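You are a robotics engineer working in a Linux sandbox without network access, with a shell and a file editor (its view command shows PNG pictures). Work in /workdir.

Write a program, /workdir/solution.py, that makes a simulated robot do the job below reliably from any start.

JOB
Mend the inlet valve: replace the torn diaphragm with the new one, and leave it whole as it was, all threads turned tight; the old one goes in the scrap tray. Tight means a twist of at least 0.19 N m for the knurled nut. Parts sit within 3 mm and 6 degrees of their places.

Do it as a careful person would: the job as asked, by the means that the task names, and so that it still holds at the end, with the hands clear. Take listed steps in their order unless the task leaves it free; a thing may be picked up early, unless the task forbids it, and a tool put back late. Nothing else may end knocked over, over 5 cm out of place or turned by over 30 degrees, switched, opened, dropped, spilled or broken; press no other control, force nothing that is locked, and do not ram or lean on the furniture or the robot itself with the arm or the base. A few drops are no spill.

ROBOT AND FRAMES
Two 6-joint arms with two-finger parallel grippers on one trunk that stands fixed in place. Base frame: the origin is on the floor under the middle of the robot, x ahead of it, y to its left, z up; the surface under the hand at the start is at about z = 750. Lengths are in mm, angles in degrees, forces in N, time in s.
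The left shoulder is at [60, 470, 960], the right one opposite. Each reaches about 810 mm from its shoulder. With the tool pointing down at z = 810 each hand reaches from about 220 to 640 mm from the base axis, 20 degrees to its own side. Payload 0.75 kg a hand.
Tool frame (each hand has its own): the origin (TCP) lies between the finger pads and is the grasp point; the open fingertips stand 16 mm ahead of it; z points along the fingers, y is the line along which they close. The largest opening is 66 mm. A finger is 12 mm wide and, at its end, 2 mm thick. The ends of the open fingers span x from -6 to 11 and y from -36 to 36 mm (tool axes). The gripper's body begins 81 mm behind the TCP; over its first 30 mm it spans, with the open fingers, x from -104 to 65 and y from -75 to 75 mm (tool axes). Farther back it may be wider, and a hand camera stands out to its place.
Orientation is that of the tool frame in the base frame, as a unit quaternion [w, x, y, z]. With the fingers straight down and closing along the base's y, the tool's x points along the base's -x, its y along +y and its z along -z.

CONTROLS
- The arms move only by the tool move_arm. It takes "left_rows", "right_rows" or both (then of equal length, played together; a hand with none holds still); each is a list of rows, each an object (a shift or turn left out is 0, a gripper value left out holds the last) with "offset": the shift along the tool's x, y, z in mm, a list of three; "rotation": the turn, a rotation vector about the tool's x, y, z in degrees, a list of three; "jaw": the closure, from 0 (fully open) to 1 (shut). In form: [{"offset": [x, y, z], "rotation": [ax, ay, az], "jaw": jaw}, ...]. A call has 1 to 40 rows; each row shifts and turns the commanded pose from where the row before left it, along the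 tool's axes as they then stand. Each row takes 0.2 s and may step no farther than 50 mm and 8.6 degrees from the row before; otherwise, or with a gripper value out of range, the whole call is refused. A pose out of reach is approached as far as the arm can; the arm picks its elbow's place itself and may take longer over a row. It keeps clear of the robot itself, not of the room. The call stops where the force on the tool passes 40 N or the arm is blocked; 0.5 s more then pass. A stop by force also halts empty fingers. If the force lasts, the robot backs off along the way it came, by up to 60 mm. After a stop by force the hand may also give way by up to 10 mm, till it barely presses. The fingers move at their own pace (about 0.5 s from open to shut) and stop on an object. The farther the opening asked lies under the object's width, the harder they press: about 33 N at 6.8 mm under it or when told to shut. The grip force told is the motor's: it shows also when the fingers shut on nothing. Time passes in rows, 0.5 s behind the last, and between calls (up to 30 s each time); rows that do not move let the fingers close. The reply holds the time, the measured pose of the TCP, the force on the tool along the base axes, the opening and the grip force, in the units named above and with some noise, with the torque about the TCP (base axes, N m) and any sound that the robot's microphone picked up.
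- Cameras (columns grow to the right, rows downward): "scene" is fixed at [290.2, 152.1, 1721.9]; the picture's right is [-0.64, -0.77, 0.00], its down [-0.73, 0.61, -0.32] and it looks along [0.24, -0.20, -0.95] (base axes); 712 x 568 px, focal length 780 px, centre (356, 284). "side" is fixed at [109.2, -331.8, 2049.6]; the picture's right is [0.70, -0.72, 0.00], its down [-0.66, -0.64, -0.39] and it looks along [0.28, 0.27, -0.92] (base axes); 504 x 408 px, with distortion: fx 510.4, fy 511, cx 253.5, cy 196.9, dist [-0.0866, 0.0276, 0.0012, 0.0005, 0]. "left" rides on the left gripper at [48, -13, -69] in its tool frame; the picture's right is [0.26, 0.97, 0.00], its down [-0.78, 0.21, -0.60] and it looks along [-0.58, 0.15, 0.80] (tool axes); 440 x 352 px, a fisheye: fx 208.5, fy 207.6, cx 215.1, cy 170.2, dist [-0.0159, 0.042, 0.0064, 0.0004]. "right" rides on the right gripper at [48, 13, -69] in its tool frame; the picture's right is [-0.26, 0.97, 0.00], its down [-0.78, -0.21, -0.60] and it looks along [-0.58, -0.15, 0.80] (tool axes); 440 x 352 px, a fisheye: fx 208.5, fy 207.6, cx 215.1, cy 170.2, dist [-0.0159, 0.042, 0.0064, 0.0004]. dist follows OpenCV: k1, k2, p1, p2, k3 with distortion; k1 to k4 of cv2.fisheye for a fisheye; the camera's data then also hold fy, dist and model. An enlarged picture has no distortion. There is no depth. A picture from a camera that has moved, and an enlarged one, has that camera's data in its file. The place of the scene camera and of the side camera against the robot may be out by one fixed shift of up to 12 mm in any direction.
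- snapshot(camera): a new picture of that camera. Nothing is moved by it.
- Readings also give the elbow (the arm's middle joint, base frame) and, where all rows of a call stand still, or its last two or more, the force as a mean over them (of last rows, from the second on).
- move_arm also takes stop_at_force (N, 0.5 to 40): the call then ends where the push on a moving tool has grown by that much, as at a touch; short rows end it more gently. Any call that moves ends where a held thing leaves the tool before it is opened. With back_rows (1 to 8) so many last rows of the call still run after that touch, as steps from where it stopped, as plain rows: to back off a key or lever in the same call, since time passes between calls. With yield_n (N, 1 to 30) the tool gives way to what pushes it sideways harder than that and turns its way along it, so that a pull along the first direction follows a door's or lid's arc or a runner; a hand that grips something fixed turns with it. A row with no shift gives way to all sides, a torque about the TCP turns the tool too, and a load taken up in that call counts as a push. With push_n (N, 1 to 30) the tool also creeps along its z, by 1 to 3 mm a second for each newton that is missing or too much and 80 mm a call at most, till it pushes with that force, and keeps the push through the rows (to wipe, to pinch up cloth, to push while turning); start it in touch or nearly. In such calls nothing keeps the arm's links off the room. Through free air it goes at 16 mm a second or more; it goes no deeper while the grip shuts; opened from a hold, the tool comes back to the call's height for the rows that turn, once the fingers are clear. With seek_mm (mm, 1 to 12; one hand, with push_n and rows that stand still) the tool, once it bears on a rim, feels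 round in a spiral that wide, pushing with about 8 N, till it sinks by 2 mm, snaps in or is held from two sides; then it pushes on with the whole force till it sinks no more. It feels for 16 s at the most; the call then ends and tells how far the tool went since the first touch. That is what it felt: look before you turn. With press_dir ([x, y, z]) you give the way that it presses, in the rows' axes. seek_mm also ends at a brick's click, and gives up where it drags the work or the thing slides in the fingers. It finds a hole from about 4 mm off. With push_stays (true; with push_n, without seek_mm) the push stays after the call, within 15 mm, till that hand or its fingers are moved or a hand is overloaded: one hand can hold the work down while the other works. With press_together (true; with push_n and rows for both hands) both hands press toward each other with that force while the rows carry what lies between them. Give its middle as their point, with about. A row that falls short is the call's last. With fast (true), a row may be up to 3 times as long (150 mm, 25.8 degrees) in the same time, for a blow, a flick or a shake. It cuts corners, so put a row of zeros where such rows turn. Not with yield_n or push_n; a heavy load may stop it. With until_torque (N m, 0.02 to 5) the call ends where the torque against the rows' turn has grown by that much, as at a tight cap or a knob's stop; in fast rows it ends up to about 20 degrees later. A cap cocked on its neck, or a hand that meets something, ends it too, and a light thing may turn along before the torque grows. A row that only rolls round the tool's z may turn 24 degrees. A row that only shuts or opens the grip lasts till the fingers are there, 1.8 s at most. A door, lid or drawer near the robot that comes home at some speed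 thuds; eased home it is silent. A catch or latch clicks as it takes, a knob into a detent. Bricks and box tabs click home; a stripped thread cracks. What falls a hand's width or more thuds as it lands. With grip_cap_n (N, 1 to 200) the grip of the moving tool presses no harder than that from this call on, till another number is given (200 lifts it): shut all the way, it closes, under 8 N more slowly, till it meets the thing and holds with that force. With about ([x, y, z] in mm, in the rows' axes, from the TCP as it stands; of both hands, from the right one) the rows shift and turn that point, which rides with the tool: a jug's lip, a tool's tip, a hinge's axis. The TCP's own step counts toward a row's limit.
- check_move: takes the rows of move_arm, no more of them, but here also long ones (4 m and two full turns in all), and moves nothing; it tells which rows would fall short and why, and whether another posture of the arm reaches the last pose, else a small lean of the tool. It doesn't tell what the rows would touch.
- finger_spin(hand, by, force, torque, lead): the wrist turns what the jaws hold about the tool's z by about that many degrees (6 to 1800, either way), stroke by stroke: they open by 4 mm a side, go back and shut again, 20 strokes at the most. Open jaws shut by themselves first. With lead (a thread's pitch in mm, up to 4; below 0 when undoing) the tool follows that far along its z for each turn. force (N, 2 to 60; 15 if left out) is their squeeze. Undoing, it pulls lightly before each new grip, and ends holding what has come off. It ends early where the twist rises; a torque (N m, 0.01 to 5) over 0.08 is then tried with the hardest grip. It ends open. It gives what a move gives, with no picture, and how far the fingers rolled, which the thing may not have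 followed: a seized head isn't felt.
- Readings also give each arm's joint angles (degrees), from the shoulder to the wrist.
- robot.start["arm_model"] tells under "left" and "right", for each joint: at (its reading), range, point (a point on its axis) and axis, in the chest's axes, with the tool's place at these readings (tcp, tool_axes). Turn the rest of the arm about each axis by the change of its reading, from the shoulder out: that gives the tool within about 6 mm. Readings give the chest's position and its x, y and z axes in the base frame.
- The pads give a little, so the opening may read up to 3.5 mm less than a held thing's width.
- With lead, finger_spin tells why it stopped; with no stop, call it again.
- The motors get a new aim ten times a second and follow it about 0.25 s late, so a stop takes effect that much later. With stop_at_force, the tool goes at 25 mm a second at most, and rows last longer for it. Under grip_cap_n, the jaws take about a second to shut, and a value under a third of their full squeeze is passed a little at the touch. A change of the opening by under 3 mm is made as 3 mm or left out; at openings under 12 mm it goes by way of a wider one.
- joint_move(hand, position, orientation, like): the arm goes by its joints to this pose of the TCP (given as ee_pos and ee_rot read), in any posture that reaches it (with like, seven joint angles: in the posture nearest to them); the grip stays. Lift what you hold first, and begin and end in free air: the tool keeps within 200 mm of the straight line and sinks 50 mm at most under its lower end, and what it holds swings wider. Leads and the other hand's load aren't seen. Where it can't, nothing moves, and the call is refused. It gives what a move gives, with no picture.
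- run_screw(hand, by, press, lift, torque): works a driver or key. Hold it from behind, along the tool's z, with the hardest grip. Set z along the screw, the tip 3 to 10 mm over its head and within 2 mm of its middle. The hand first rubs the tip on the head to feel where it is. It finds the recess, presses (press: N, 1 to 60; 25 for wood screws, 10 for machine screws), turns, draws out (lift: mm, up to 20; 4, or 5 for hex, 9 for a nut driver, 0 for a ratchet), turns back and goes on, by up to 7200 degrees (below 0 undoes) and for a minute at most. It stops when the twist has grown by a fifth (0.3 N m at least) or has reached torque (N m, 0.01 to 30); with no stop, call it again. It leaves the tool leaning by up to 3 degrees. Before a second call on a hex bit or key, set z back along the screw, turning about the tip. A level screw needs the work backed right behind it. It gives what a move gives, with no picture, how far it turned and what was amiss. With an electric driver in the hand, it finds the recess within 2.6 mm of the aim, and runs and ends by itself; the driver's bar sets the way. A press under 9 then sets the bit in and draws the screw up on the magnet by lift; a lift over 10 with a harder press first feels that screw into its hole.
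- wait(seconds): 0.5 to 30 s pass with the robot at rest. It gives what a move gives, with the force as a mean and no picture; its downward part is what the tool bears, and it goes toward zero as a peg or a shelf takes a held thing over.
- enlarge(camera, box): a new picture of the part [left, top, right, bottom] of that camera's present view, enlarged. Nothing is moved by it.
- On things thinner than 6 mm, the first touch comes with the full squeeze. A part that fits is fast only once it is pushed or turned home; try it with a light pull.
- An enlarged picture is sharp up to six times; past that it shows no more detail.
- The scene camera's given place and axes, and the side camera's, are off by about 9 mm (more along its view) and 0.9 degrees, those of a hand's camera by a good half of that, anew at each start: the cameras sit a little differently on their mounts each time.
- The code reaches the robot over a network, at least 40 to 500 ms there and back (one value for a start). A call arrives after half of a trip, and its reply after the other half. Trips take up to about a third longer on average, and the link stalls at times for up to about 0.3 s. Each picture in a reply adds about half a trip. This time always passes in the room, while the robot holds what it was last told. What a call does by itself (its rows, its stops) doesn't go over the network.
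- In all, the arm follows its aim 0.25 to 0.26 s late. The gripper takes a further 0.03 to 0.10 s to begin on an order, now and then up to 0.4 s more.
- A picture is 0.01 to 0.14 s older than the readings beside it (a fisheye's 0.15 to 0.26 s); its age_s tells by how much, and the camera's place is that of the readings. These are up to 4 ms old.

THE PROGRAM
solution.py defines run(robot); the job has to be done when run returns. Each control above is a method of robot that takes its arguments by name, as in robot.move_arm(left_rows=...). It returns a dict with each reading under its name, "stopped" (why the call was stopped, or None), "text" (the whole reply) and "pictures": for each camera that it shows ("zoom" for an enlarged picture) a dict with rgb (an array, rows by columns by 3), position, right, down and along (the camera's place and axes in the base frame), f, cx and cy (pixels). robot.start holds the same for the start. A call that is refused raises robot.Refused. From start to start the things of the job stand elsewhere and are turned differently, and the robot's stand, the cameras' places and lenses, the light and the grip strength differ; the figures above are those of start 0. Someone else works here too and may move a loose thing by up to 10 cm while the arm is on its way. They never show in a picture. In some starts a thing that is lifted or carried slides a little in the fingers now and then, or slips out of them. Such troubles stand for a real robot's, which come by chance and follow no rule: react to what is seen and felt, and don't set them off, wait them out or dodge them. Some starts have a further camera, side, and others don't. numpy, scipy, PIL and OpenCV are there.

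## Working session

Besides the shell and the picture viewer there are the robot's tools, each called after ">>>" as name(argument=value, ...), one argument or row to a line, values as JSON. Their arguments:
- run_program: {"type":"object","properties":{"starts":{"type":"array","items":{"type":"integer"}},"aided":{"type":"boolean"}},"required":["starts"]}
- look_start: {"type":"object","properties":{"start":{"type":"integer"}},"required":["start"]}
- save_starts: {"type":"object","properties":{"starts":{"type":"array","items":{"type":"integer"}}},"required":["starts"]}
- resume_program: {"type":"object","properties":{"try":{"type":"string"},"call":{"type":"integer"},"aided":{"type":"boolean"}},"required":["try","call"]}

Start 0 reads:
t: 0.0
left_ee_pos: [282.7, 56.5, 1048.7]
left_ee_rot: [-0.004, 0.003, 1.0, 0.008]
left_wrist_force: [-0.5, 1.5, -0.1]
left_moment: [0.03, 0.01, 0.0]
left_opening: 66.1
left_grip_force: 0.1
left_joint angles: [61.7, 23.8, 0.0, 59.0, 0.0, 98.3, 61.4]
left_elbow: [143.0, 315.0, 1209.9]
right_ee_pos: [369.3, -253.4, 1074.8]
right_ee_rot: [-0.006, -0.001, 1.0, -0.005]
right_wrist_force: [0.6, -0.3, 0.1]
right_moment: [0.0, 0.04, 0.01]
right_opening: 66.1
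right_grip_force: 0.1
right_joint angles: [35.0, 4.2, 0.0, 82.0, -0.1, 94.7, 34.9]
right_elbow: [127.1, -423.1, 1255.0]
chest position: [-0.0, 0.0, 959.8]
chest axes: [[1.0, 0.0, 0.0], [0.0, 1.0, 0.0], [0.0, 0.0, 1.0]]
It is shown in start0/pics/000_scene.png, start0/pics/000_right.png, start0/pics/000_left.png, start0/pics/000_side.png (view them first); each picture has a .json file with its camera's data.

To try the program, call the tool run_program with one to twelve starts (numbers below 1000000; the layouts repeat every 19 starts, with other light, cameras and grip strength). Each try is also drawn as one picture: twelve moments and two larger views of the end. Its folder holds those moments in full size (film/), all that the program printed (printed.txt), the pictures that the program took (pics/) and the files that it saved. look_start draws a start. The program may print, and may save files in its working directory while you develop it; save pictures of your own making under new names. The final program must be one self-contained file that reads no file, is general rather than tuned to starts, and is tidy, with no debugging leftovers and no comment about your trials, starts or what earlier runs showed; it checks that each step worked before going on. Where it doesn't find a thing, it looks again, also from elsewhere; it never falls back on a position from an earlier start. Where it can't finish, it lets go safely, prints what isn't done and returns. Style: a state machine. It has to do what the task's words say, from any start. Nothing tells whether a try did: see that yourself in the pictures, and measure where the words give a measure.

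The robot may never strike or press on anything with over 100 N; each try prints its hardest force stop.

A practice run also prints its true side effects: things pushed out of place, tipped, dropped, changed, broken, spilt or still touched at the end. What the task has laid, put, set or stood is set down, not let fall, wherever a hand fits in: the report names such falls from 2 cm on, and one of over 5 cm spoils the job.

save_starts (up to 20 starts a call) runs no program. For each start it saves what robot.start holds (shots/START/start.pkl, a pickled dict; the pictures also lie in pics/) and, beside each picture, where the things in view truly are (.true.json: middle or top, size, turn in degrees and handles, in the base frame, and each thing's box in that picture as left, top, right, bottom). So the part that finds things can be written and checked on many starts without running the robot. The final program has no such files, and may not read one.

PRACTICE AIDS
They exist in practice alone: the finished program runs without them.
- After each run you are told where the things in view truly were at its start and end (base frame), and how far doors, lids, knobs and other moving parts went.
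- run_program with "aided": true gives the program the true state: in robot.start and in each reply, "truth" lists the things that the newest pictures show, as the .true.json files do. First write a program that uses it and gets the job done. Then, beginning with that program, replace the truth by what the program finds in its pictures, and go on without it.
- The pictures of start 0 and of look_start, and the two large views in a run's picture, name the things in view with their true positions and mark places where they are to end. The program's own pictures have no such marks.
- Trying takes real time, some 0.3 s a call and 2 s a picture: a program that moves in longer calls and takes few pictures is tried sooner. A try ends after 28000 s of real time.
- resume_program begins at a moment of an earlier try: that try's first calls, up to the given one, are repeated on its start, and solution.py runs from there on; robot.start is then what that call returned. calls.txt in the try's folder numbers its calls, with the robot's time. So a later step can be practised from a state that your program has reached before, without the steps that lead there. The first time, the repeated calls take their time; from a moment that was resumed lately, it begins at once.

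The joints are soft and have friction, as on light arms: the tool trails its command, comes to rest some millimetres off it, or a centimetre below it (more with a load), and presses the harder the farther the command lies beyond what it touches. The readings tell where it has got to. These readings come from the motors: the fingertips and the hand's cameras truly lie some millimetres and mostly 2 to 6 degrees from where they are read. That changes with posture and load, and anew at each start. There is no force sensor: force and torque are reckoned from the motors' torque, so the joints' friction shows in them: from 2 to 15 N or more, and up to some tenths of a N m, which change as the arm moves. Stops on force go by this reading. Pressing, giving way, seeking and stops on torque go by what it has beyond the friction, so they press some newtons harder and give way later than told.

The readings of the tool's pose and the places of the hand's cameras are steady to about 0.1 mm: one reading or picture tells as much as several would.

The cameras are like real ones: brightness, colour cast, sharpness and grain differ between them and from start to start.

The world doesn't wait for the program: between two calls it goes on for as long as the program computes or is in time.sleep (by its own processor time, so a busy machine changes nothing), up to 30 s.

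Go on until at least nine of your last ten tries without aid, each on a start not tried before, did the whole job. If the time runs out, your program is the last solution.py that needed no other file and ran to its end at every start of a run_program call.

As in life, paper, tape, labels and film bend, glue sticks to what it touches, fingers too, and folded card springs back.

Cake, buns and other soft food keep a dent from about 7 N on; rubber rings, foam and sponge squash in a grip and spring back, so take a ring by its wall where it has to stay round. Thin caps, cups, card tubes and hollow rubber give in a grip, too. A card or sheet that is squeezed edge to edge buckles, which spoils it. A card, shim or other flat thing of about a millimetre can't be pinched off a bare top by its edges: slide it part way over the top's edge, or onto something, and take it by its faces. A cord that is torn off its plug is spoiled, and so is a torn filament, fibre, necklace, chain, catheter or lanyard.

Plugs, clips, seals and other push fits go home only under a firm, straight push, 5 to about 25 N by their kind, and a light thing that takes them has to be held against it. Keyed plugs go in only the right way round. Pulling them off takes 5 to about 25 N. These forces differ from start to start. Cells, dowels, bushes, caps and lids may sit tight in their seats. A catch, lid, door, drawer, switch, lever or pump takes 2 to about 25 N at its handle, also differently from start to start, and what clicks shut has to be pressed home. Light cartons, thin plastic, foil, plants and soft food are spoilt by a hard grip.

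```bash
cd /workdir; ls -laR . | head -50; cat start0/pics/*.json; nproc; python3 -V
```

```text
.:
total 16
drwxr-xr-x  4 agent agent 4096 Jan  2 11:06 .
drwxr-xr-x 22 root  root  4096 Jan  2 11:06 ..
drwxr-xr-x  2 agent agent 4096 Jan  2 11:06 pics
drwxr-xr-x  3 agent agent 4096 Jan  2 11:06 start0

./pics:
total 8
drwxr-xr-x 2 agent agent 4096 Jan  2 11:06 .
drwxr-xr-x 4 agent agent 4096 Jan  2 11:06 ..

./start0:
total 12
drwxr-xr-x 3 agent agent 4096 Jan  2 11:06 .
drwxr-xr-x 4 agent agent 4096 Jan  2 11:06 ..
drwxr-xr-x 2 agent agent 4096 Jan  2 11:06 pics

./start0/pics:
total 1484
drwxr-xr-x 2 agent agent   4096 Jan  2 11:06 .
drwxr-xr-x 3 agent agent   4096 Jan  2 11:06 ..
-rw-r--r-- 1 agent agent    269 Jan  1  1970 000_left.json
-rw-r--r-- 1 agent agent 214068 Jan  1  1970 000_left.png
-rw-r--r-- 1 agent agent    272 Jan  1  1970 000_right.json
-rw-r--r-- 1 agent agent 242204 Jan  1  1970 000_right.png
-rw-r--r-- 1 agent agent    197 Jan  1  1970 000_scene.json
-rw-r--r-- 1 agent agent 683125 Jan  1  1970 000_scene.png
-rw-r--r-- 1 agent agent    273 Jan  1  1970 000_side.json
-rw-r--r-- 1 agent agent 344447 Jan  1  1970 000_side.png
{"position": [235.0, 44.7, 1118.5], "right": [-0.2508, 0.9678, 0.0186], "down": [0.7815, 0.1911, 0.594], "along": [0.5713, 0.1636, -0.8043], "f": 208.5, "cx": 215.1, "cy": 170.2, "fy": 207.6, "dist": [-0.0159, 0.042, 0.0064, 0.0004], "model": "fisheye", "age_s": 0.166}{"position": [322.5, -240.1, 1144.8], "right": [0.2548, 0.9669, -0.012], "down": [0.783, -0.1991, 0.5893], "along": [0.5675, -0.1595, -0.8078], "f": 208.5, "cx": 215.1, "cy": 170.2, "fy": 207.6, "dist": [-0.0159, 0.042, 0.0064, 0.0004], "model": "fisheye", "age_s": 0.207}{"position": [290.2, 152.1, 1721.9], "right": [-0.6407, -0.7678, 0.0], "down": [-0.7284, 0.6079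, -0.3161], "along": [0.2427, -0.2026, -0.9487], "f": 780.3, "cx": 356.0, "cy": 284.0, "age_s": 0.082}{"position": [109.2, -331.8, 2049.6], "right": [0.6972, -0.7168, 0.0], "down": [-0.659, -0.641, -0.3935], "along": [0.2821, 0.2744, -0.9193], "f": 510.4, "cx": 253.5, "cy": 196.9, "fy": 511.0, "dist": [-0.0866, 0.0276, 0.0012, 0.0005, 0], "model": "radial", "age_s": 0.089}2
Python 3.13.15
```

View /workdir/start0/pics/000_scene.png

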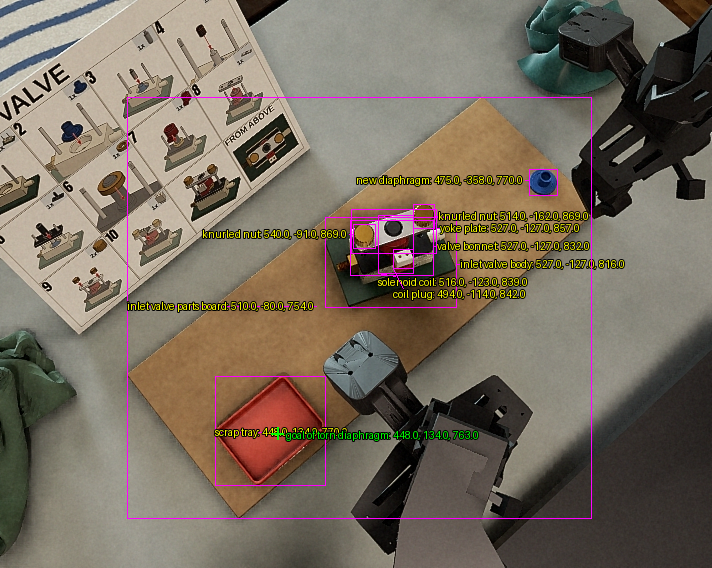

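View /workdir/start0/pics/000_right.png

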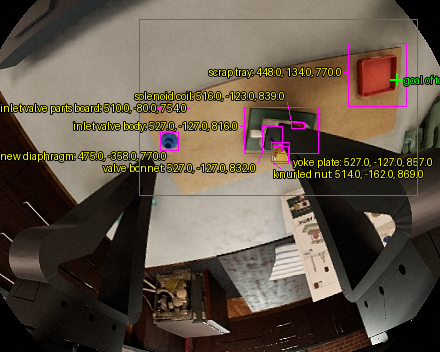

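View /workdir/start0/pics/000_left.png

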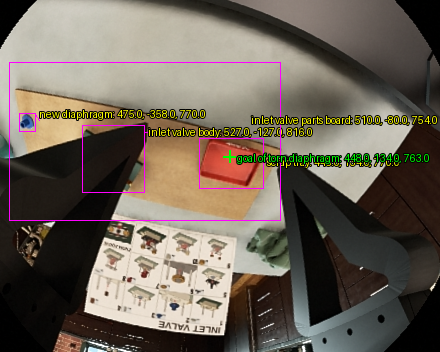

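View /workdir/start0/pics/000_side.png

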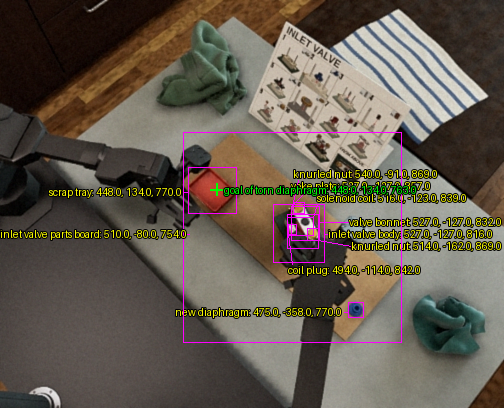

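>>> save_starts(
  starts=[0,1,2,3,4,5,6,7,8,9,10,11,12,13,14,15,16,17,18],
)

```text
shots/0: start.pkl, pics/000_scene.true.json, pics/000_right.true.json, pics/000_left.true.json, pics/000_side.true.json
shots/1: start.pkl, pics/000_scene.true.json, pics/000_right.true.json, pics/000_left.true.json, pics/000_side.true.json
shots/2: start.pkl, pics/000_scene.true.json, pics/000_right.true.json, pics/000_left.true.json, pics/000_side.true.json
shots/3: start.pkl, pics/000_scene.true.json, pics/000_right.true.json, pics/000_left.true.json, pics/000_side.true.json
shots/4: start.pkl, pics/000_scene.true.json, pics/000_right.true.json, pics/000_left.true.json, pics/000_side.true.json
shots/5: start.pkl, pics/000_scene.true.json, pics/000_right.true.json, pics/000_left.true.json, pics/000_side.true.json
shots/6: start.pkl, pics/000_scene.true.json, pics/000_right.true.json, pics/000_left.true.json, pics/000_side.true.json
shots/7: start.pkl, pics/000_scene.true.json, pics/000_right.true.json, pics/000_left.true.json, pics/000_side.true.json
shots/8: start.pkl, pics/000_scene.true.json, pics/000_right.true.json, pics/000_left.true.json, pics/000_side.true.json
shots/9: start.pkl, pics/000_scene.true.json, pics/000_right.true.json, pics/000_left.true.json, pics/000_side.true.json
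shots/10: start.pkl, pics/000_scene.true.json, pics/000_right.true.json, pics/000_left.true.json, pics/000_side.true.json
shots/11: start.pkl, pics/000_scene.true.json, pics/000_right.true.json, pics/000_left.true.json, pics/000_side.true.json
shots/12: start.pkl, pics/000_scene.true.json, pics/000_right.true.json, pics/000_left.true.json, pics/000_side.true.json
shots/13: start.pkl, pics/000_scene.true.json, pics/000_right.true.json, pics/000_left.true.json, pics/000_side.true.json
shots/14: start.pkl, pics/000_scene.true.json, pics/000_right.true.json, pics/000_left.true.json, pics/000_side.true.json
shots/15: start.pkl, pics/000_scene.true.json, pics/000_right.true.json, pics/000_left.true.json, pics/000_side.true.json
shots/16: start.pkl, pics/000_scene.true.json, pics/000_right.true.json, pics/000_left.true.json, pics/000_side.true.json
shots/17: start.pkl, pics/000_scene.true.json, pics/000_right.true.json, pics/000_left.true.json, pics/000_side.true.json
shots/18: start.pkl, pics/000_scene.true.json, pics/000_right.true.json, pics/000_left.true.json, pics/000_side.true.json
```

```bash
cd /workdir; ls shots/0 shots/0/pics; cat shots/0/pics/000_scene.true.json; echo; python3 -c "
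import pickle
s=pickle.load(open('shots/0/start.pkl','rb'))
for k,v in s.items():
    if k=='pictures':
        for c,p in v.items(): print(c,{kk:(vv if kk!='rgb' else vv.shape) for kk,vv in p.items()})
    else: print(k,v)
"; pip list 2>/dev/null
```

```text
shots/0:
pics
start.pkl

shots/0/pics:
000_left.json
000_left.png
000_left.true.json
000_right.json
000_right.png
000_right.true.json
000_scene.json
000_scene.png
000_scene.true.json
000_side.json
000_side.png
000_side.true.json
{"time_s": 0.0, "things": [{"name": "inlet valve body", "centre": [527.0, -127.0, 816.0], "size": [150.0, 96.0, 114.0], "yaw": -110.0, "tilt": 0, "foot_top_z": [759.0, 873.0], "box": [325, 217, 456, 307]}, {"name": "new diaphragm", "centre": [475.0, -358.0, 770.0], "size": [38.0, 38.0, 22.0], "yaw": -3.0, "tilt": 0, "foot_top_z": [759.0, 781.0], "box": [529, 169, 557, 195]}, {"name": "valve bonnet", "centre": [527.0, -127.0, 832.0], "size": [96.0, 50.0, 62.0], "yaw": -110.0, "tilt": 0, "foot_top_z": [801.0, 863.0], "box": [350, 220, 433, 275]}, {"name": "solenoid coil", "centre": [516.0, -123.0, 839.0], "size": [42.0, 65.0, 30.0], "yaw": -110.0, "tilt": 0, "foot_top_z": [824.0, 854.0], "box": [378, 215, 413, 273]}, {"name": "yoke plate", "centre": [527.0, -127.0, 857.0], "size": [100.0, 30.0, 8.0], "yaw": -110.0, "tilt": 0, "foot_top_z": [853.0, 861.0], "box": [351, 209, 436, 253]}, {"name": "coil plug", "centre": [494.0, -114.0, 842.0], "size": [20.0, 13.0, 26.0], "yaw": -110.0, "tilt": 0, "foot_top_z": [829.0, 855.0], "box": [393, 249, 413, 268]}, {"name": "knurled nut", "centre": [540.0, -91.0, 869.0], "size": [25.0, 25.0, 14.0], "yaw": -110.0, "tilt": 0, "foot_top_z": [861.0, 876.0], "box": [353, 224, 375, 248]}, {"name": "knurled nut", "centre": [514.0, -162.0, 869.0], "size": [25.0, 25.0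, 14.0], "yaw": -110.0, "tilt": 0, "foot_top_z": [861.0, 876.0], "box": [413, 204, 434, 228]}, {"name": "inlet scrap", "top": [448.0, 134.0, 763.0], "size": [104.0, 79.0], "yaw": -89.0}, {"name": "scrap tray", "centre": [448.0, 134.0, 770.0], "size": [110.0, 85.0, 22.0], "yaw": -89.0, "tilt": 0, "foot_top_z": [759.0, 781.0], "box": [215, 376, 325, 485]}, {"name": "inlet valve parts board", "centre": [510.0, -80.0, 754.0], "size": [620.0, 230.0, 9.0], "yaw": -89.0, "tilt": 0, "foot_top_z": [750.0, 759.0], "box": [127, 97, 591, 518]}]}
stopped None
text t: 0.0
left_ee_pos: [282.7, 56.5, 1048.7]
left_ee_rot: [-0.004, 0.003, 1.0, 0.008]
left_wrist_force: [-0.5, 1.5, -0.1]
left_moment: [0.03, 0.01, 0.0]
left_opening: 66.1
left_grip_force: 0.1
left_joint angles: [61.7, 23.8, 0.0, 59.0, 0.0, 98.3, 61.4]
left_elbow: [143.0, 315.0, 1209.9]
right_ee_pos: [369.3, -253.4, 1074.8]
right_ee_rot: [-0.006, -0.001, 1.0, -0.005]
right_wrist_force: [0.6, -0.3, 0.1]
right_moment: [0.0, 0.04, 0.01]
right_opening: 66.1
right_grip_force: 0.1
right_joint angles: [35.0, 4.2, 0.0, 82.0, -0.1, 94.7, 34.9]
right_elbow: [127.1, -423.1, 1255.0]
chest position: [-0.0, 0.0, 959.8]
chest axes: [[1.0, 0.0, 0.0], [0.0, 1.0, 0.0], [0.0, 0.0, 1.0]]
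t 0.0
left_ee_pos [282.7, 56.5, 1048.7]
left_ee_rot [-0.004, 0.003, 1.0, 0.008]
left_wrist_force [-0.5, 1.5, -0.1]
left_moment [0.03, 0.01, 0.0]
left_opening 66.1
left_grip_force 0.1
left_joint angles [61.7, 23.8, 0.0, 59.0, 0.0, 98.3, 61.4]
left_elbow [143.0, 315.0, 1209.9]
right_ee_pos [369.3, -253.4, 1074.8]
right_ee_rot [-0.006, -0.001, 1.0, -0.005]
right_wrist_force [0.6, -0.3, 0.1]
right_moment [0.0, 0.04, 0.01]
right_opening 66.1
right_grip_force 0.1
right_joint angles [35.0, 4.2, 0.0, 82.0, -0.1, 94.7, 34.9]
right_elbow [127.1, -423.1, 1255.0]
chest position [-0.0, 0.0, 959.8]
chest axes [[1.0, 0.0, 0.0], [0.0, 1.0, 0.0], [0.0, 0.0, 1.0]]
scene {'position': array([ 290.2,  152.1, 1721.9]), 'right': array([-0.6407, -0.7678,  0.    ]), 'down': array([-0.7284,  0.6079, -0.3161]), 'along': array([ 0.2427, -0.2026, -0.9487]), 'f': 780.3, 'cx': 356.0, 'cy': 284.0, 'age_s': 0.082, 'rgb': (568, 712, 3)}
right {'position': array([ 322.5, -240.1, 1144.8]), 'right': array([ 0.2548,  0.9669, -0.012 ]), 'down': array([ 0.783 , -0.1991,  0.5893]), 'along': array([ 0.5675, -0.1595, -0.8078]), 'f': 208.5, 'cx': 215.1, 'cy': 170.2, 'fy': 207.6, 'dist': array([-0.0159,  0.042 ,  0.0064,  0.0004]), 'model': 'fisheye', 'age_s': 0.207, 'rgb': (352, 440, 3)}
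left {'position': array([ 235. ,   44.7, 1118.5]), 'right': array([-0.2508,  0.9678,  0.0186]), 'down': array([0.7815, 0.1911, 0.594 ]), 'along': array([ 0.5713,  0.1636, -0.8043]), 'f': 208.5, 'cx': 215.1, 'cy': 170.2, 'fy': 207.6, 'dist': array([-0.0159,  0.042 ,  0.0064,  0.0004]), 'model': 'fisheye', 'age_s': 0.166, 'rgb': (352, 440, 3)}
side {'position': array([ 109.2, -331.8, 2049.6]), 'right': array([ 0.6972, -0.7168,  0.    ]), 'down': array([-0.659 , -0.641 , -0.3935]), 'along': array([ 0.2821,  0.2744, -0.9193]), 'f': 510.4, 'cx': 253.5, 'cy': 196.9, 'fy': 511.0, 'dist': array([-0.0866,  0.0276,  0.0012,  0.0005,  0.    ]), 'model': 'radial', 'age_s': 0.089, 'rgb': (408, 504, 3)}
arm_model {'left': {'at': [61.7, 23.8, 0.01, 58.96, 0.01, 98.28, 61.36], 'range': [[-175.0, 175.0], [-104.0, 70.0], [0.0, 0.0], [2.0, 178.0], [-175.0, 175.0], [-105.0, 126.0], [-175.0, 175.0]], 'point': [[60.0, 470.0, -48.0], [60.0, 470.0, 0.0], [60.0, 470.0, 0.0], [143.2, 315.4, 250.5], [237.3, 140.8, 275.7], [284.3, 53.4, 288.3], [283.4, 55.1, 183.6]], 'axis': [[0.0, 0.0, -1.0], [0.8805, 0.4741, 0.0], [0.0, 0.0, 0.0], [0.8805, 0.4741, 0.0], [-0.4703, 0.8734, -0.1261], [0.8805, 0.4741, -0.0002], [0.0088, -0.0159, 0.9998]], 'slides': [False, False, False, False, False, False, False], 'tcp': [282.7, 56.6, 88.6], 'tool_axes': [[-1.0, 0.005, 0.008], [0.0051, 0.9999, 0.0158], [-0.008, 0.0158, -0.9998]]}, 'right': {'at': [35.04, 4.22, 0.0, 81.99, -0.08, 94.74, 34.9], 'range': [[-175.0, 175.0], [-104.0, 70.0], [0.0, 0.0], [2.0, 178.0], [-175.0, 175.0], [-105.0, 126.0], [-175.0, 175.0]], 'point': [[60.0, -470.0, -48.1], [60.0, -470.0, 0.0], [60.0, -470.0, 0.0], [126.7, -423.2, 294.8], [290.1, -308.6, 308.0], [371.8, -251.3, 314.6], [370.5, -252.4, 209.9]], 'axis': [[0.0, 0.0, 1.0], [-0.5742,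 0.8187, 0.0], [0.0, 0.0, 0.0], [-0.5742, 0.8187, 0.0], [0.8169, 0.5729, 0.0661], [-0.5741, 0.8188, -0.0014], [-0.0127, -0.0106, -0.9999]], 'slides': [False, False, False, False, False, False, False], 'tcp': [369.3, -253.5, 114.9], 'tool_axes': [[-0.9999, -0.0015, 0.0119], [-0.0016, 0.9999, -0.0106], [-0.0119, -0.0106, -0.9999]]}}
```

```bash
cd /workdir; python3 -c "
import cv2,numpy as np,scipy,PIL
print(cv2.__version__,np.__version__,scipy.__version__)
ims=[cv2.imread(f'shots/{i}/pics/000_scene.png') for i in range(19)]
print([i.shape for i in ims])
ims=[cv2.resize(i,(534,426),interpolation=cv2.INTER_AREA) for i in ims]
for k in range(2):
    sub=(ims+[ims[0]*0]*5)[k*12:k*12+12]
    cv2.imwrite(f'/tmp/m{k}.png',np.vstack([np.hstack(sub[r*3:r*3+3]) for r in range(4)]))
"
python3 - <<'E'
import json,pickle
for i in range(19):
    t=json.load(open(f'/workdir/shots/{i}/pics/000_scene.true.json'))['things']
    s=pickle.load(open(f'/workdir/shots/{i}/start.pkl','rb'))
    print(i, s['left_ee_pos'], s['right_ee_pos'], s['pictures']['scene']['position'], list(s['pictures']))
    for x in t: print('    ',x['name'],x.get('centre',x.get('top')),x['size'],x['yaw'])
    if i>3: break
E
python3 -c "import torch" ; python3 -c "import matplotlib"; python3 -c "import sklearn"; python3 -c "import numba"; which gcc g++; free -g
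```

```text
4.12.0 2.3.5 1.16.1
[(568, 712, 3), (568, 712, 3), (568, 712, 3), (568, 712, 3), (568, 712, 3), (568, 712, 3), (568, 712, 3), (568, 712, 3), (568, 712, 3), (568, 712, 3), (568, 712, 3), (568, 712, 3), (568, 712, 3), (568, 712, 3), (568, 712, 3), (568, 712, 3), (568, 712, 3), (568, 712, 3), (568, 712, 3)]
0 [282.7, 56.5, 1048.7] [369.3, -253.4, 1074.8] [ 290.2  152.1 1721.9] ['scene', 'right', 'left', 'side']
     inlet valve body [527.0, -127.0, 816.0] [150.0, 96.0, 114.0] -110.0
     new diaphragm [475.0, -358.0, 770.0] [38.0, 38.0, 22.0] -3.0
     valve bonnet [527.0, -127.0, 832.0] [96.0, 50.0, 62.0] -110.0
     solenoid coil [516.0, -123.0, 839.0] [42.0, 65.0, 30.0] -110.0
     yoke plate [527.0, -127.0, 857.0] [100.0, 30.0, 8.0] -110.0
     coil plug [494.0, -114.0, 842.0] [20.0, 13.0, 26.0] -110.0
     knurled nut [540.0, -91.0, 869.0] [25.0, 25.0, 14.0] -110.0
     knurled nut [514.0, -162.0, 869.0] [25.0, 25.0, 14.0] -110.0
     inlet scrap [448.0, 134.0, 763.0] [104.0, 79.0] -89.0
     scrap tray [448.0, 134.0, 770.0] [110.0, 85.0, 22.0] -89.0
     inlet valve parts board [510.0, -80.0, 754.0] [620.0, 230.0, 9.0] -89.0
1 [349.5, 42.2, 1022.4] [401.7, -243.0, 1028.4] [ 972.3  193.1 1546.7] ['scene', 'right', 'left', 'side']
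     inlet valve body [471.0, -135.0, 816.0] [150.0, 96.0, 114.0] -66.0
     new diaphragm [463.0, -333.0, 770.0] [38.0, 38.0, 22.0] -37.0
     valve bonnet [471.0, -135.0, 832.0] [96.0, 50.0, 62.0] -66.0
     spacer ring [471.0, -135.0, 819.0] [38.0, 38.0, 9.0] -66.0
     solenoid coil [460.0, -139.0, 839.0] [42.0, 65.0, 30.0] -66.0
     yoke plate [471.0, -135.0, 857.0] [100.0, 30.0, 8.0] -66.0
     coil plug [439.0, -149.0, 842.0] [20.0, 13.0, 26.0] -66.0
     knurled nut [456.0, -100.0, 869.0] [25.0, 25.0, 14.0] -66.0
     knurled nut [486.0, -170.0, 869.0] [25.0, 25.0, 14.0] -66.0
     inlet scrap [417.0, 141.0, 763.0] [104.0, 79.0] -86.0
     scrap tray [417.0, 141.0, 770.0] [110.0, 85.0, 22.0] -86.0
     inlet valve parts board [491.0, -70.0, 754.0] [620.0, 230.0, 9.0] -86.0
               total        used        free      shared  buff/cache   available
Mem:               3           0           3           0           0           3
Swap:              0           0           0Traceback (most recent call last):
  File "<stdin>", line 6, in <module>
KeyError: 'size'
Traceback (most recent call last):
  File "<string>", line 1, in <module>
    import torch
ModuleNotFoundError: No module named 'torch'
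Traceback (most recent call last):
  File "<string>", line 1, in <module>
    import matplotlib
ModuleNotFoundError: No module named 'matplotlib'
Traceback (most recent call last):
  File "<string>", line 1, in <module>
    import sklearn
ModuleNotFoundError: No module named 'sklearn'
Traceback (most recent call last):
  File "<string>", line 1, in <module>
    import numba
ModuleNotFoundError: No module named 'numba'
which: no gcc in (/usr/local/sbin:/usr/local/bin:/usr/sbin:/usr/bin:/sbin:/bin)
which: no g++ in (/usr/local/sbin:/usr/local/bin:/usr/sbin:/usr/bin:/sbin:/bin)
```

View /tmp/m0.png

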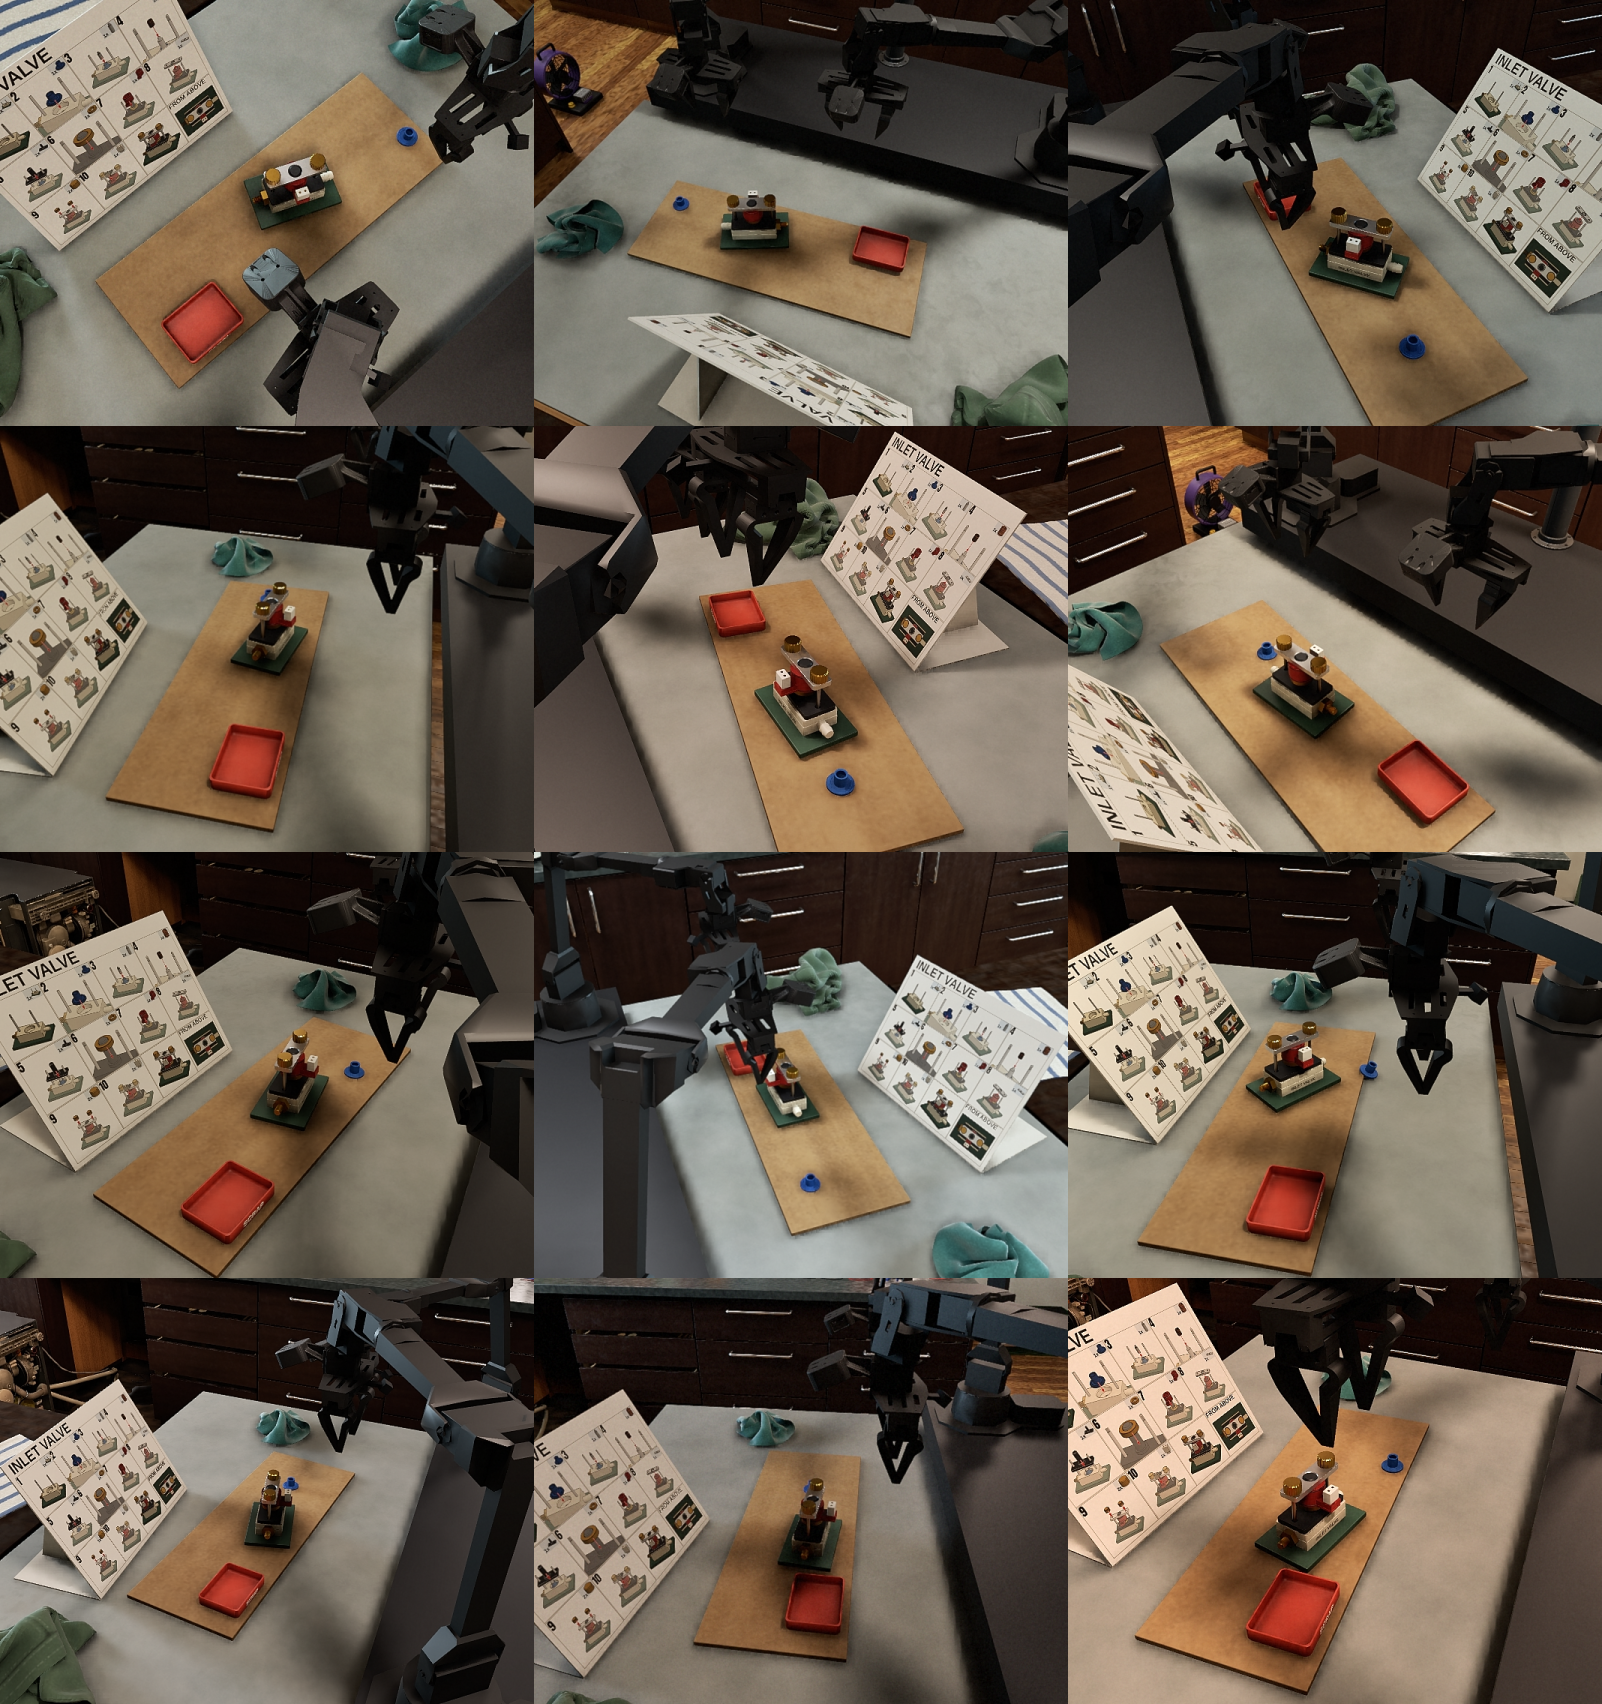

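View /tmp/m1.png

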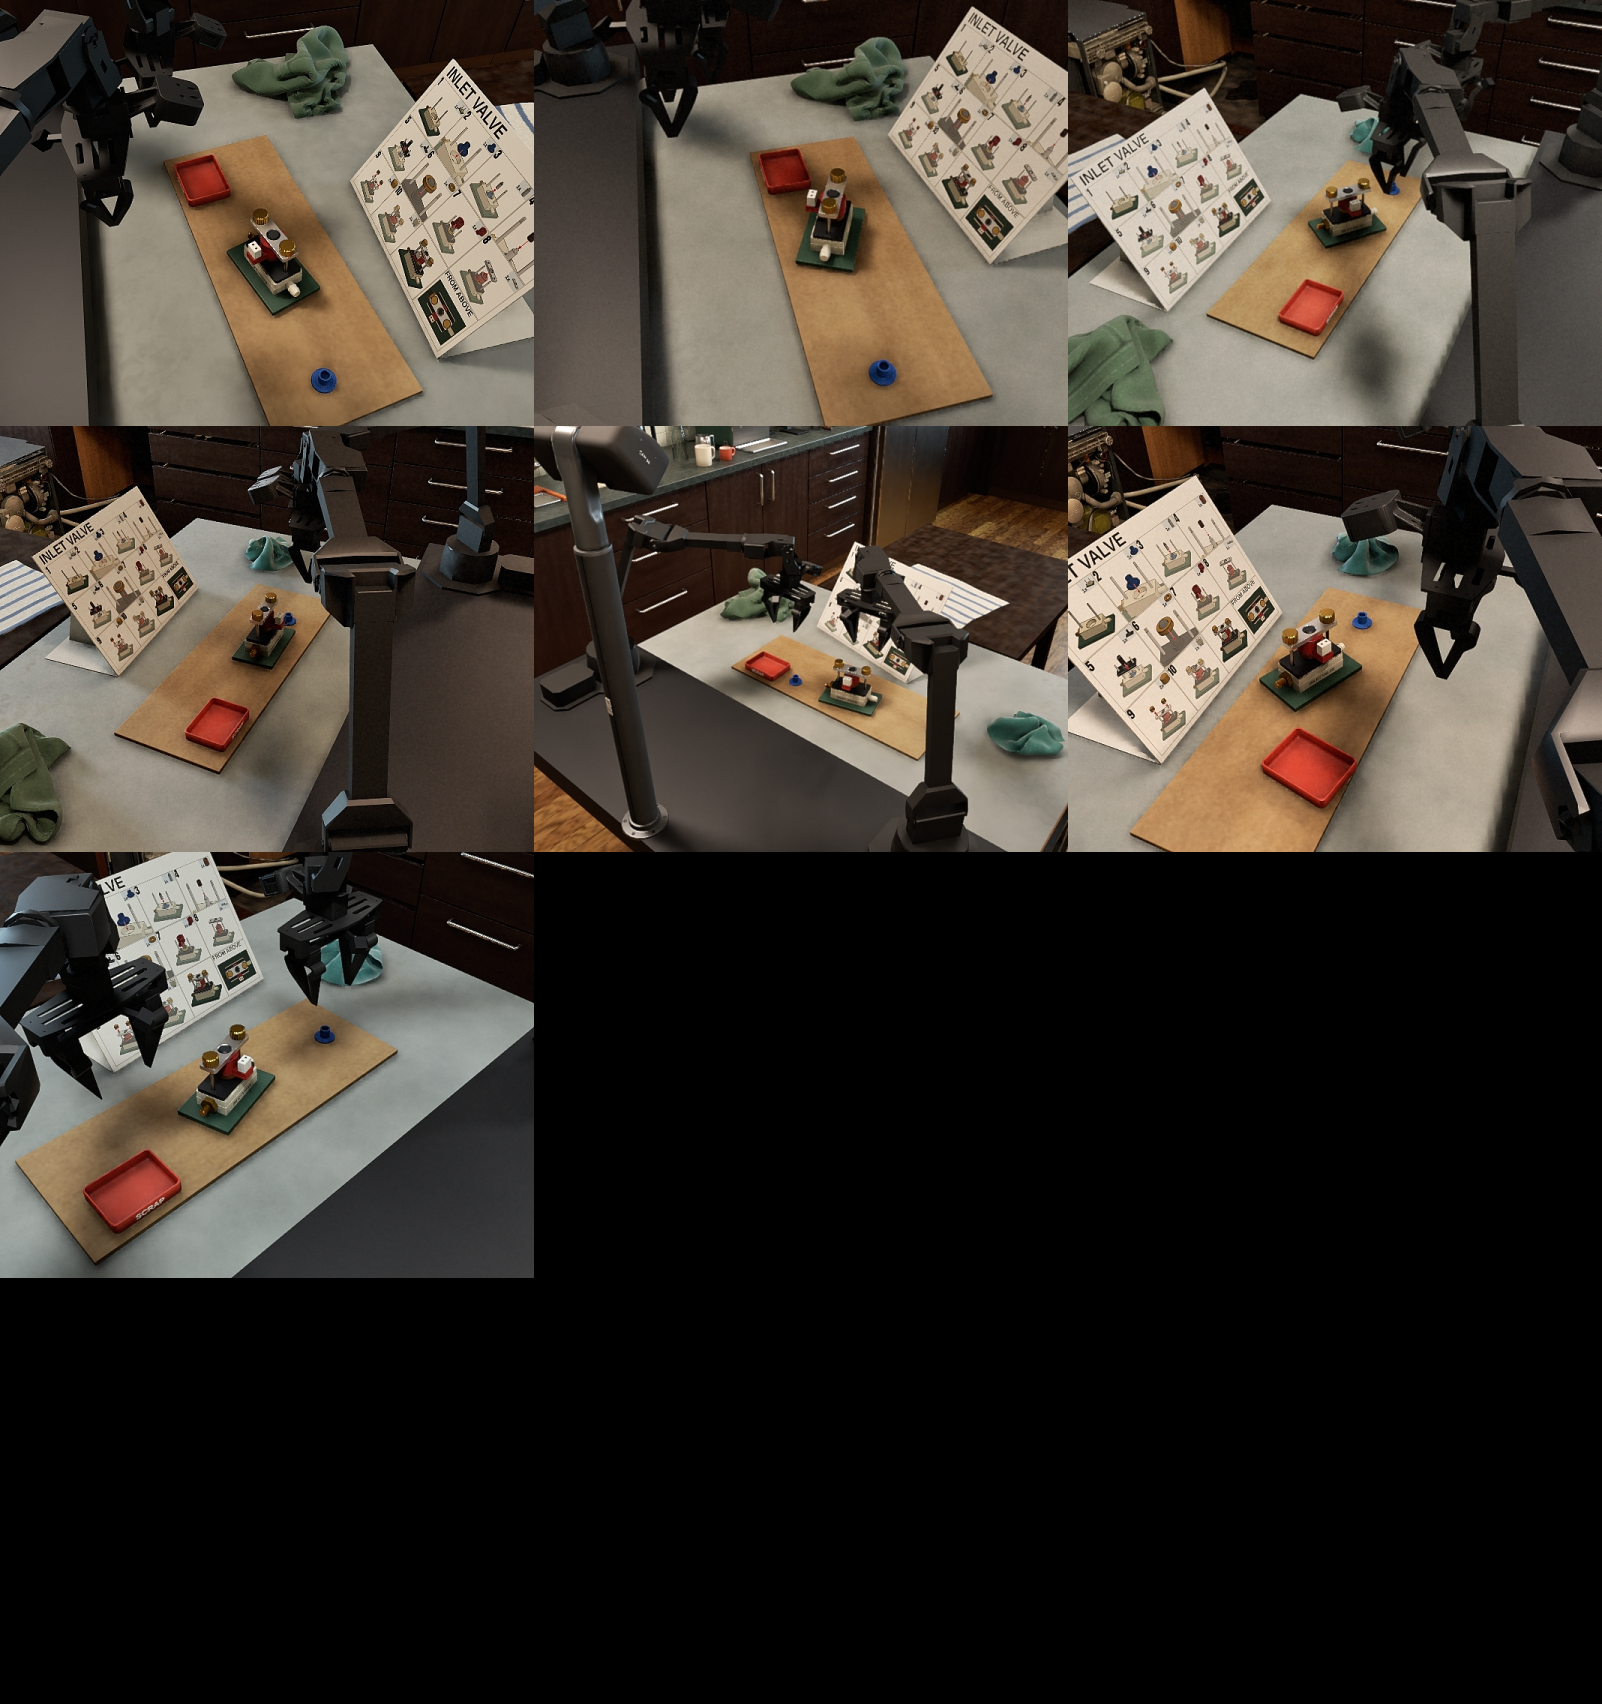

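```bash
cd /workdir; python3 - <<'E'
import json,pickle
allp={}
for i in range(19):
    s=pickle.load(open(f'/workdir/shots/{i}/start.pkl','rb'))
    th={}
    for c in s['pictures']:
        for x in json.load(open(f'/workdir/shots/{i}/pics/000_{c}.true.json'))['things']:
            th[x['name']]=x
            allp.setdefault(x['name'],x)
    g=lambda n:(th[n].get('centre',th[n].get('top')),th[n].get('yaw')) if n in th else None
    print(i, s['left_ee_pos'], s['right_ee_pos'], s['pictures']['scene']['position'], s['pictures']['scene']['f'], 'side' in s['pictures'])
    print('     body',g('inlet valve body'),'new',g('new diaphragm'),'tray',g('scrap tray'),'board',g('inlet valve parts board'), 'plug', g('coil plug'))
for k,v in allp.items(): print(v)
E
cat > solution.py <<'E'
import numpy as np
from PIL import Image
def run(robot):
    r=robot.enlarge(camera='scene', box=[0,0,320,340])
    for i,b in enumerate([[0,90,110,240],[30,60,160,190],[90,10,230,140],[20,180,130,320],[80,130,200,290],[150,70,280,240],[200,60,320,200],[320,190,470,320]]):
        r=robot.enlarge(camera='scene', box=b)
        print({k:(v if k!='rgb' else v.shape) for k,v in r['pictures']['zoom'].items()})
    print(r['text'])
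    print([m for m in dir(robot)])
E
```

```text
0 [282.7, 56.5, 1048.7] [369.3, -253.4, 1074.8] [ 290.2  152.1 1721.9] 780.3 True
     body ([527.0, -127.0, 816.0], -110.0) new ([475.0, -358.0, 770.0], -3.0) tray ([448.0, 134.0, 770.0], -89.0) board ([510.0, -80.0, 754.0], -89.0) plug ([494.0, -114.0, 842.0], -110.0)
1 [349.5, 42.2, 1022.4] [401.7, -243.0, 1028.4] [ 972.3  193.1 1546.7] 589.3 True
     body ([471.0, -135.0, 816.0], -66.0) new ([463.0, -333.0, 770.0], -37.0) tray ([417.0, 141.0, 770.0], -86.0) board ([491.0, -70.0, 754.0], -86.0) plug ([439.0, -149.0, 842.0], -66.0)
2 [336.2, 106.2, 1003.0] [327.2, -131.3, 1003.6] [ 191.2 -606.7 1394.4] 686.0 True
     body ([471.0, -48.0, 816.0], -44.0) new ([473.0, -227.0, 770.0], 163.0) tray ([410.0, 187.0, 770.0], -88.0) board ([476.0, -27.0, 754.0], -88.0) plug ([447.0, -73.0, 842.0], -44.0)
3 [286.5, 23.2, 1040.7] [369.0, -412.0, 1067.7] [ 301.6  552.  1325.1] 672.8 True
     body ([486.0, -199.0, 816.0], -98.0) new ([536.0, -370.0, 770.0], 50.0) tray ([443.0, 84.0, 770.0], -87.0) board ([514.0, -128.0, 754.0], -87.0) plug ([451.0, -194.0, 842.0], -98.0)
4 [344.3, 71.6, 1025.7] [298.6, -189.1, 1111.9] [ 132.9 -639.9 1385.3] 780.3 True
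     body ([428.0, -96.0, 816.0], -89.0) new ([411.0, -233.0, 770.0], -100.0) tray ([435.0, 186.0, 770.0], -100.0) board ([456.0, -36.0, 754.0], -100.0) plug ([393.0, -97.0, 842.0], -89.0)
5 [334.2, 110.3, 1002.3] [375.9, -179.8, 1003.7] [ 854.2  394.6 1449.7] 720.7 True
     body ([448.0, -82.0, 816.0], -87.0) new ([418.0, -215.0, 770.0], -129.0) tray ([435.0, 162.0, 770.0], -97.0) board ([470.0, -58.0, 754.0], -97.0) plug ([413.0, -84.0, 842.0], -87.0)
6 [286.4, 32.0, 1043.9] [390.4, -304.8, 1049.6] [ 182.   519.4 1349.8] 694.6 True
     body ([491.0, -140.0, 816.0], -83.0) new ([421.0, -267.0, 770.0], -145.0) tray ([463.0, 113.0, 770.0], -96.0) board ([498.0, -108.0, 754.0], -96.0) plug ([456.0, -144.0, 842.0], -83.0)
7 [367.3, 197.9, 1035.5] [335.4, -106.0, 1002.6] [ 102.8 -894.6 1583. ] 780.3 True
     body ([457.0, 55.0, 816.0], -91.0) new ([411.0, -187.0, 770.0], 10.0) tray ([423.0, 244.0, 770.0], -93.0) board ([470.0, 25.0, 754.0], -93.0) plug ([422.0, 56.0, 842.0], -91.0)
8 [345.0, 69.6, 1002.3] [419.7, -302.2, 1038.6] [ 351.1  581.  1315.5] 695.5 True
     body ([567.0, -200.0, 816.0], -128.0) new ([435.0, -279.0, 767.0], -160.0) tray ([500.0, 85.0, 770.0], -90.0) board ([560.0, -130.0, 754.0], -90.0) plug ([539.0, -178.0, 842.0], -128.0)
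9 [288.6, 204.7, 1104.1] [335.8, -106.3, 1002.5] [ 123.2 1009.5 1533.8] 780.3 True
     body ([469.0, 47.0, 816.0], -75.0) new ([482.0, -121.0, 770.0], -99.0) tray ([459.0, 272.0, 770.0], -96.0) board ([498.0, 52.0, 754.0], -96.0) plug ([435.0, 38.0, 842.0], -75.0)
10 [322.0, 144.6, 1037.5] [317.9, -152.3, 1028.7] [ 389.   730.  1346.4] 667.2 True
     body ([438.0, -17.0, 816.0], -96.0) new ([453.0, -206.0, 770.0], 138.0) tray ([417.0, 146.0, 770.0], -92.0) board ([471.0, -71.0, 754.0], -92.0) plug ([404.0, -13.0, 842.0], -96.0)
11 [338.0, 246.5, 1103.3] [276.1, -83.0, 1058.6] [ 197.8  633.1 1336.7] 759.0 True
     body ([476.0, 47.0, 816.0], -102.0) new ([421.0, -160.0, 770.0], -118.0) tray ([428.0, 200.0, 770.0], -87.0) board ([500.0, -11.0, 754.0], -87.0) plug ([442.0, 54.0, 842.0], -102.0)
12 [330.3, 123.4, 1003.2] [265.1, -114.5, 1067.0] [ 314.9 -552.6 1515.6] 710.3 True
     body ([479.0, -56.0, 816.0], -72.0) new ([500.0, -266.0, 770.0], 40.0) tray ([401.0, 183.0, 770.0], -83.0) board ([487.0, -23.0, 754.0], -83.0) plug ([445.0, -67.0, 842.0], -72.0)
13 [337.1, 101.7, 1002.8] [280.1, -216.0, 1123.1] [ 303.3 -738.2 1438.5] 707.5 True
     body ([492.0, -106.0, 816.0], -116.0) new ([487.0, -376.0, 770.0], 169.0) tray ([448.0, 85.0, 770.0], -90.0) board ([507.0, -130.0, 754.0], -90.0) plug ([460.0, -90.0, 842.0], -116.0)
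14 [345.6, 68.4, 1030.2] [314.0, -161.5, 1040.4] [  60.8  866.1 1578.7] 780.3 True
     body ([501.0, -84.0, 816.0], -128.0) new ([466.0, -266.0, 770.0], -45.0) tray ([452.0, 174.0, 770.0], -90.0) board ([511.0, -41.0, 754.0], -90.0) plug ([474.0, -62.0, 842.0], -128.0)
15 [277.3, 80.0, 1083.9] [372.9, -186.0, 1003.1] [   1.6  896.7 1561.5] 780.3 True
     body ([437.0, -82.0, 816.0], -88.0) new ([425.0, -198.0, 770.0], -97.0) tray ([412.0, 194.0, 770.0], -92.0) board ([466.0, -23.0, 754.0], -92.0) plug ([402.0, -83.0, 842.0], -88.0)
16 [336.4, 103.8, 1002.8] [322.0, -143.5, 1055.3] [-613.9 -714.5 1736.3] 780.3 True
     body ([445.0, -32.0, 816.0], -76.0) new ([411.0, 134.0, 770.0], 66.0) tray ([408.0, 238.0, 770.0], -89.0) board ([471.0, 24.0, 754.0], -89.0) plug ([411.0, -40.0, 842.0], -76.0)
17 [284.0, 50.8, 1049.5] [343.7, -284.8, 1033.7] [ 215.3  458.3 1375.6] 715.5 True
     body ([536.0, -127.0, 816.0], -114.0) new ([512.0, -299.0, 770.0], 35.0) tray ([453.0, 51.0, 770.0], -12.0) board ([510.0, -80.0, 754.0], -90.0) plug ([504.0, -113.0, 842.0], -114.0)
18 [373.7, 185.2, 1003.6] [332.4, -115.7, 1002.8] [ -93.8  401.2 1425.7] 780.3 True
     body ([462.0, -31.0, 816.0], -72.0) new ([461.0, -263.0, 770.0], -175.0) tray ([401.0, 191.0, 770.0], -90.0) board ([461.0, -24.0, 754.0], -90.0) plug ([428.0, -41.0, 842.0], -72.0)
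{'name': 'inlet valve body', 'centre': [527.0, -127.0, 816.0], 'size': [150.0, 96.0, 114.0], 'yaw': -110.0, 'tilt': 0, 'foot_top_z': [759.0, 873.0], 'box': [325, 217, 456, 307]}
{'name': 'new diaphragm', 'centre': [475.0, -358.0, 770.0], 'size': [38.0, 38.0, 22.0], 'yaw': -3.0, 'tilt': 0, 'foot_top_z': [759.0, 781.0], 'box': [529, 169, 557, 195]}
{'name': 'valve bonnet', 'centre': [527.0, -127.0, 832.0], 'size': [96.0, 50.0, 62.0], 'yaw': -110.0, 'tilt': 0, 'foot_top_z': [801.0, 863.0], 'box': [350, 220, 433, 275]}
{'name': 'solenoid coil', 'centre': [516.0, -123.0, 839.0], 'size': [42.0, 65.0, 30.0], 'yaw': -110.0, 'tilt': 0, 'foot_top_z': [824.0, 854.0], 'box': [378, 215, 413, 273]}
{'name': 'yoke plate', 'centre': [527.0, -127.0, 857.0], 'size': [100.0, 30.0, 8.0], 'yaw': -110.0, 'tilt': 0, 'foot_top_z': [853.0, 861.0], 'box': [351, 209, 436, 253]}
{'name': 'coil plug', 'centre': [494.0, -114.0, 842.0], 'size': [20.0, 13.0, 26.0], 'yaw': -110.0, 'tilt': 0, 'foot_top_z': [829.0, 855.0], 'box': [393, 249, 413, 268]}
{'name': 'knurled nut', 'centre': [540.0, -91.0, 869.0], 'size': [25.0, 25.0, 14.0], 'yaw': -110.0, 'tilt': 0, 'foot_top_z': [861.0, 876.0], 'box': [353, 224, 375, 248]}
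{'name': 'inlet scrap', 'top': [448.0, 134.0, 763.0], 'size': [104.0, 79.0], 'yaw': -89.0}
{'name': 'scrap tray', 'centre': [448.0, 134.0, 770.0], 'size': [110.0, 85.0, 22.0], 'yaw': -89.0, 'tilt': 0, 'foot_top_z': [759.0, 781.0], 'box': [215, 376, 325, 485]}
{'name': 'inlet valve parts board', 'centre': [510.0, -80.0, 754.0], 'size': [620.0, 230.0, 9.0], 'yaw': -89.0, 'tilt': 0, 'foot_top_z': [750.0, 759.0], 'box': [127, 97, 591, 518]}
{'name': 'spacer ring', 'centre': [471.0, -135.0, 819.0], 'size': [38.0, 38.0, 9.0], 'yaw': -66.0, 'tilt': 0, 'foot_top_z': [815.0, 824.0], 'box': [281, 291, 304, 298]}
{'name': 'teal napkin', 'centre': [620.0, -505.0, 769.0], 'corners': [[696.0, -545.0, 758.0], [615.0, -413.0, 754.0], [527.0, -491.0, 759.0], [614.0, -594.0, 774.0]], 'top_z': 812.0, 'own_corners': [[691.0, -513.0, 752.0], [665.0, -587.0, 751.0], [624.0, -536.0, 799.0], [642.0, -422.0, 751.0]], 'lies_open': 0.26, 'box': [3, 266, 120, 345]}
{'name': 'inlet valve leaflet', 'centre': [754.0, -98.0, 883.0], 'size': [398.0, 193.0, 265.0], 'yaw': -93.0, 'tilt': 0, 'foot_top_z': [750.0, 1015.0], 'box': [0, 318, 260, 568]}
```

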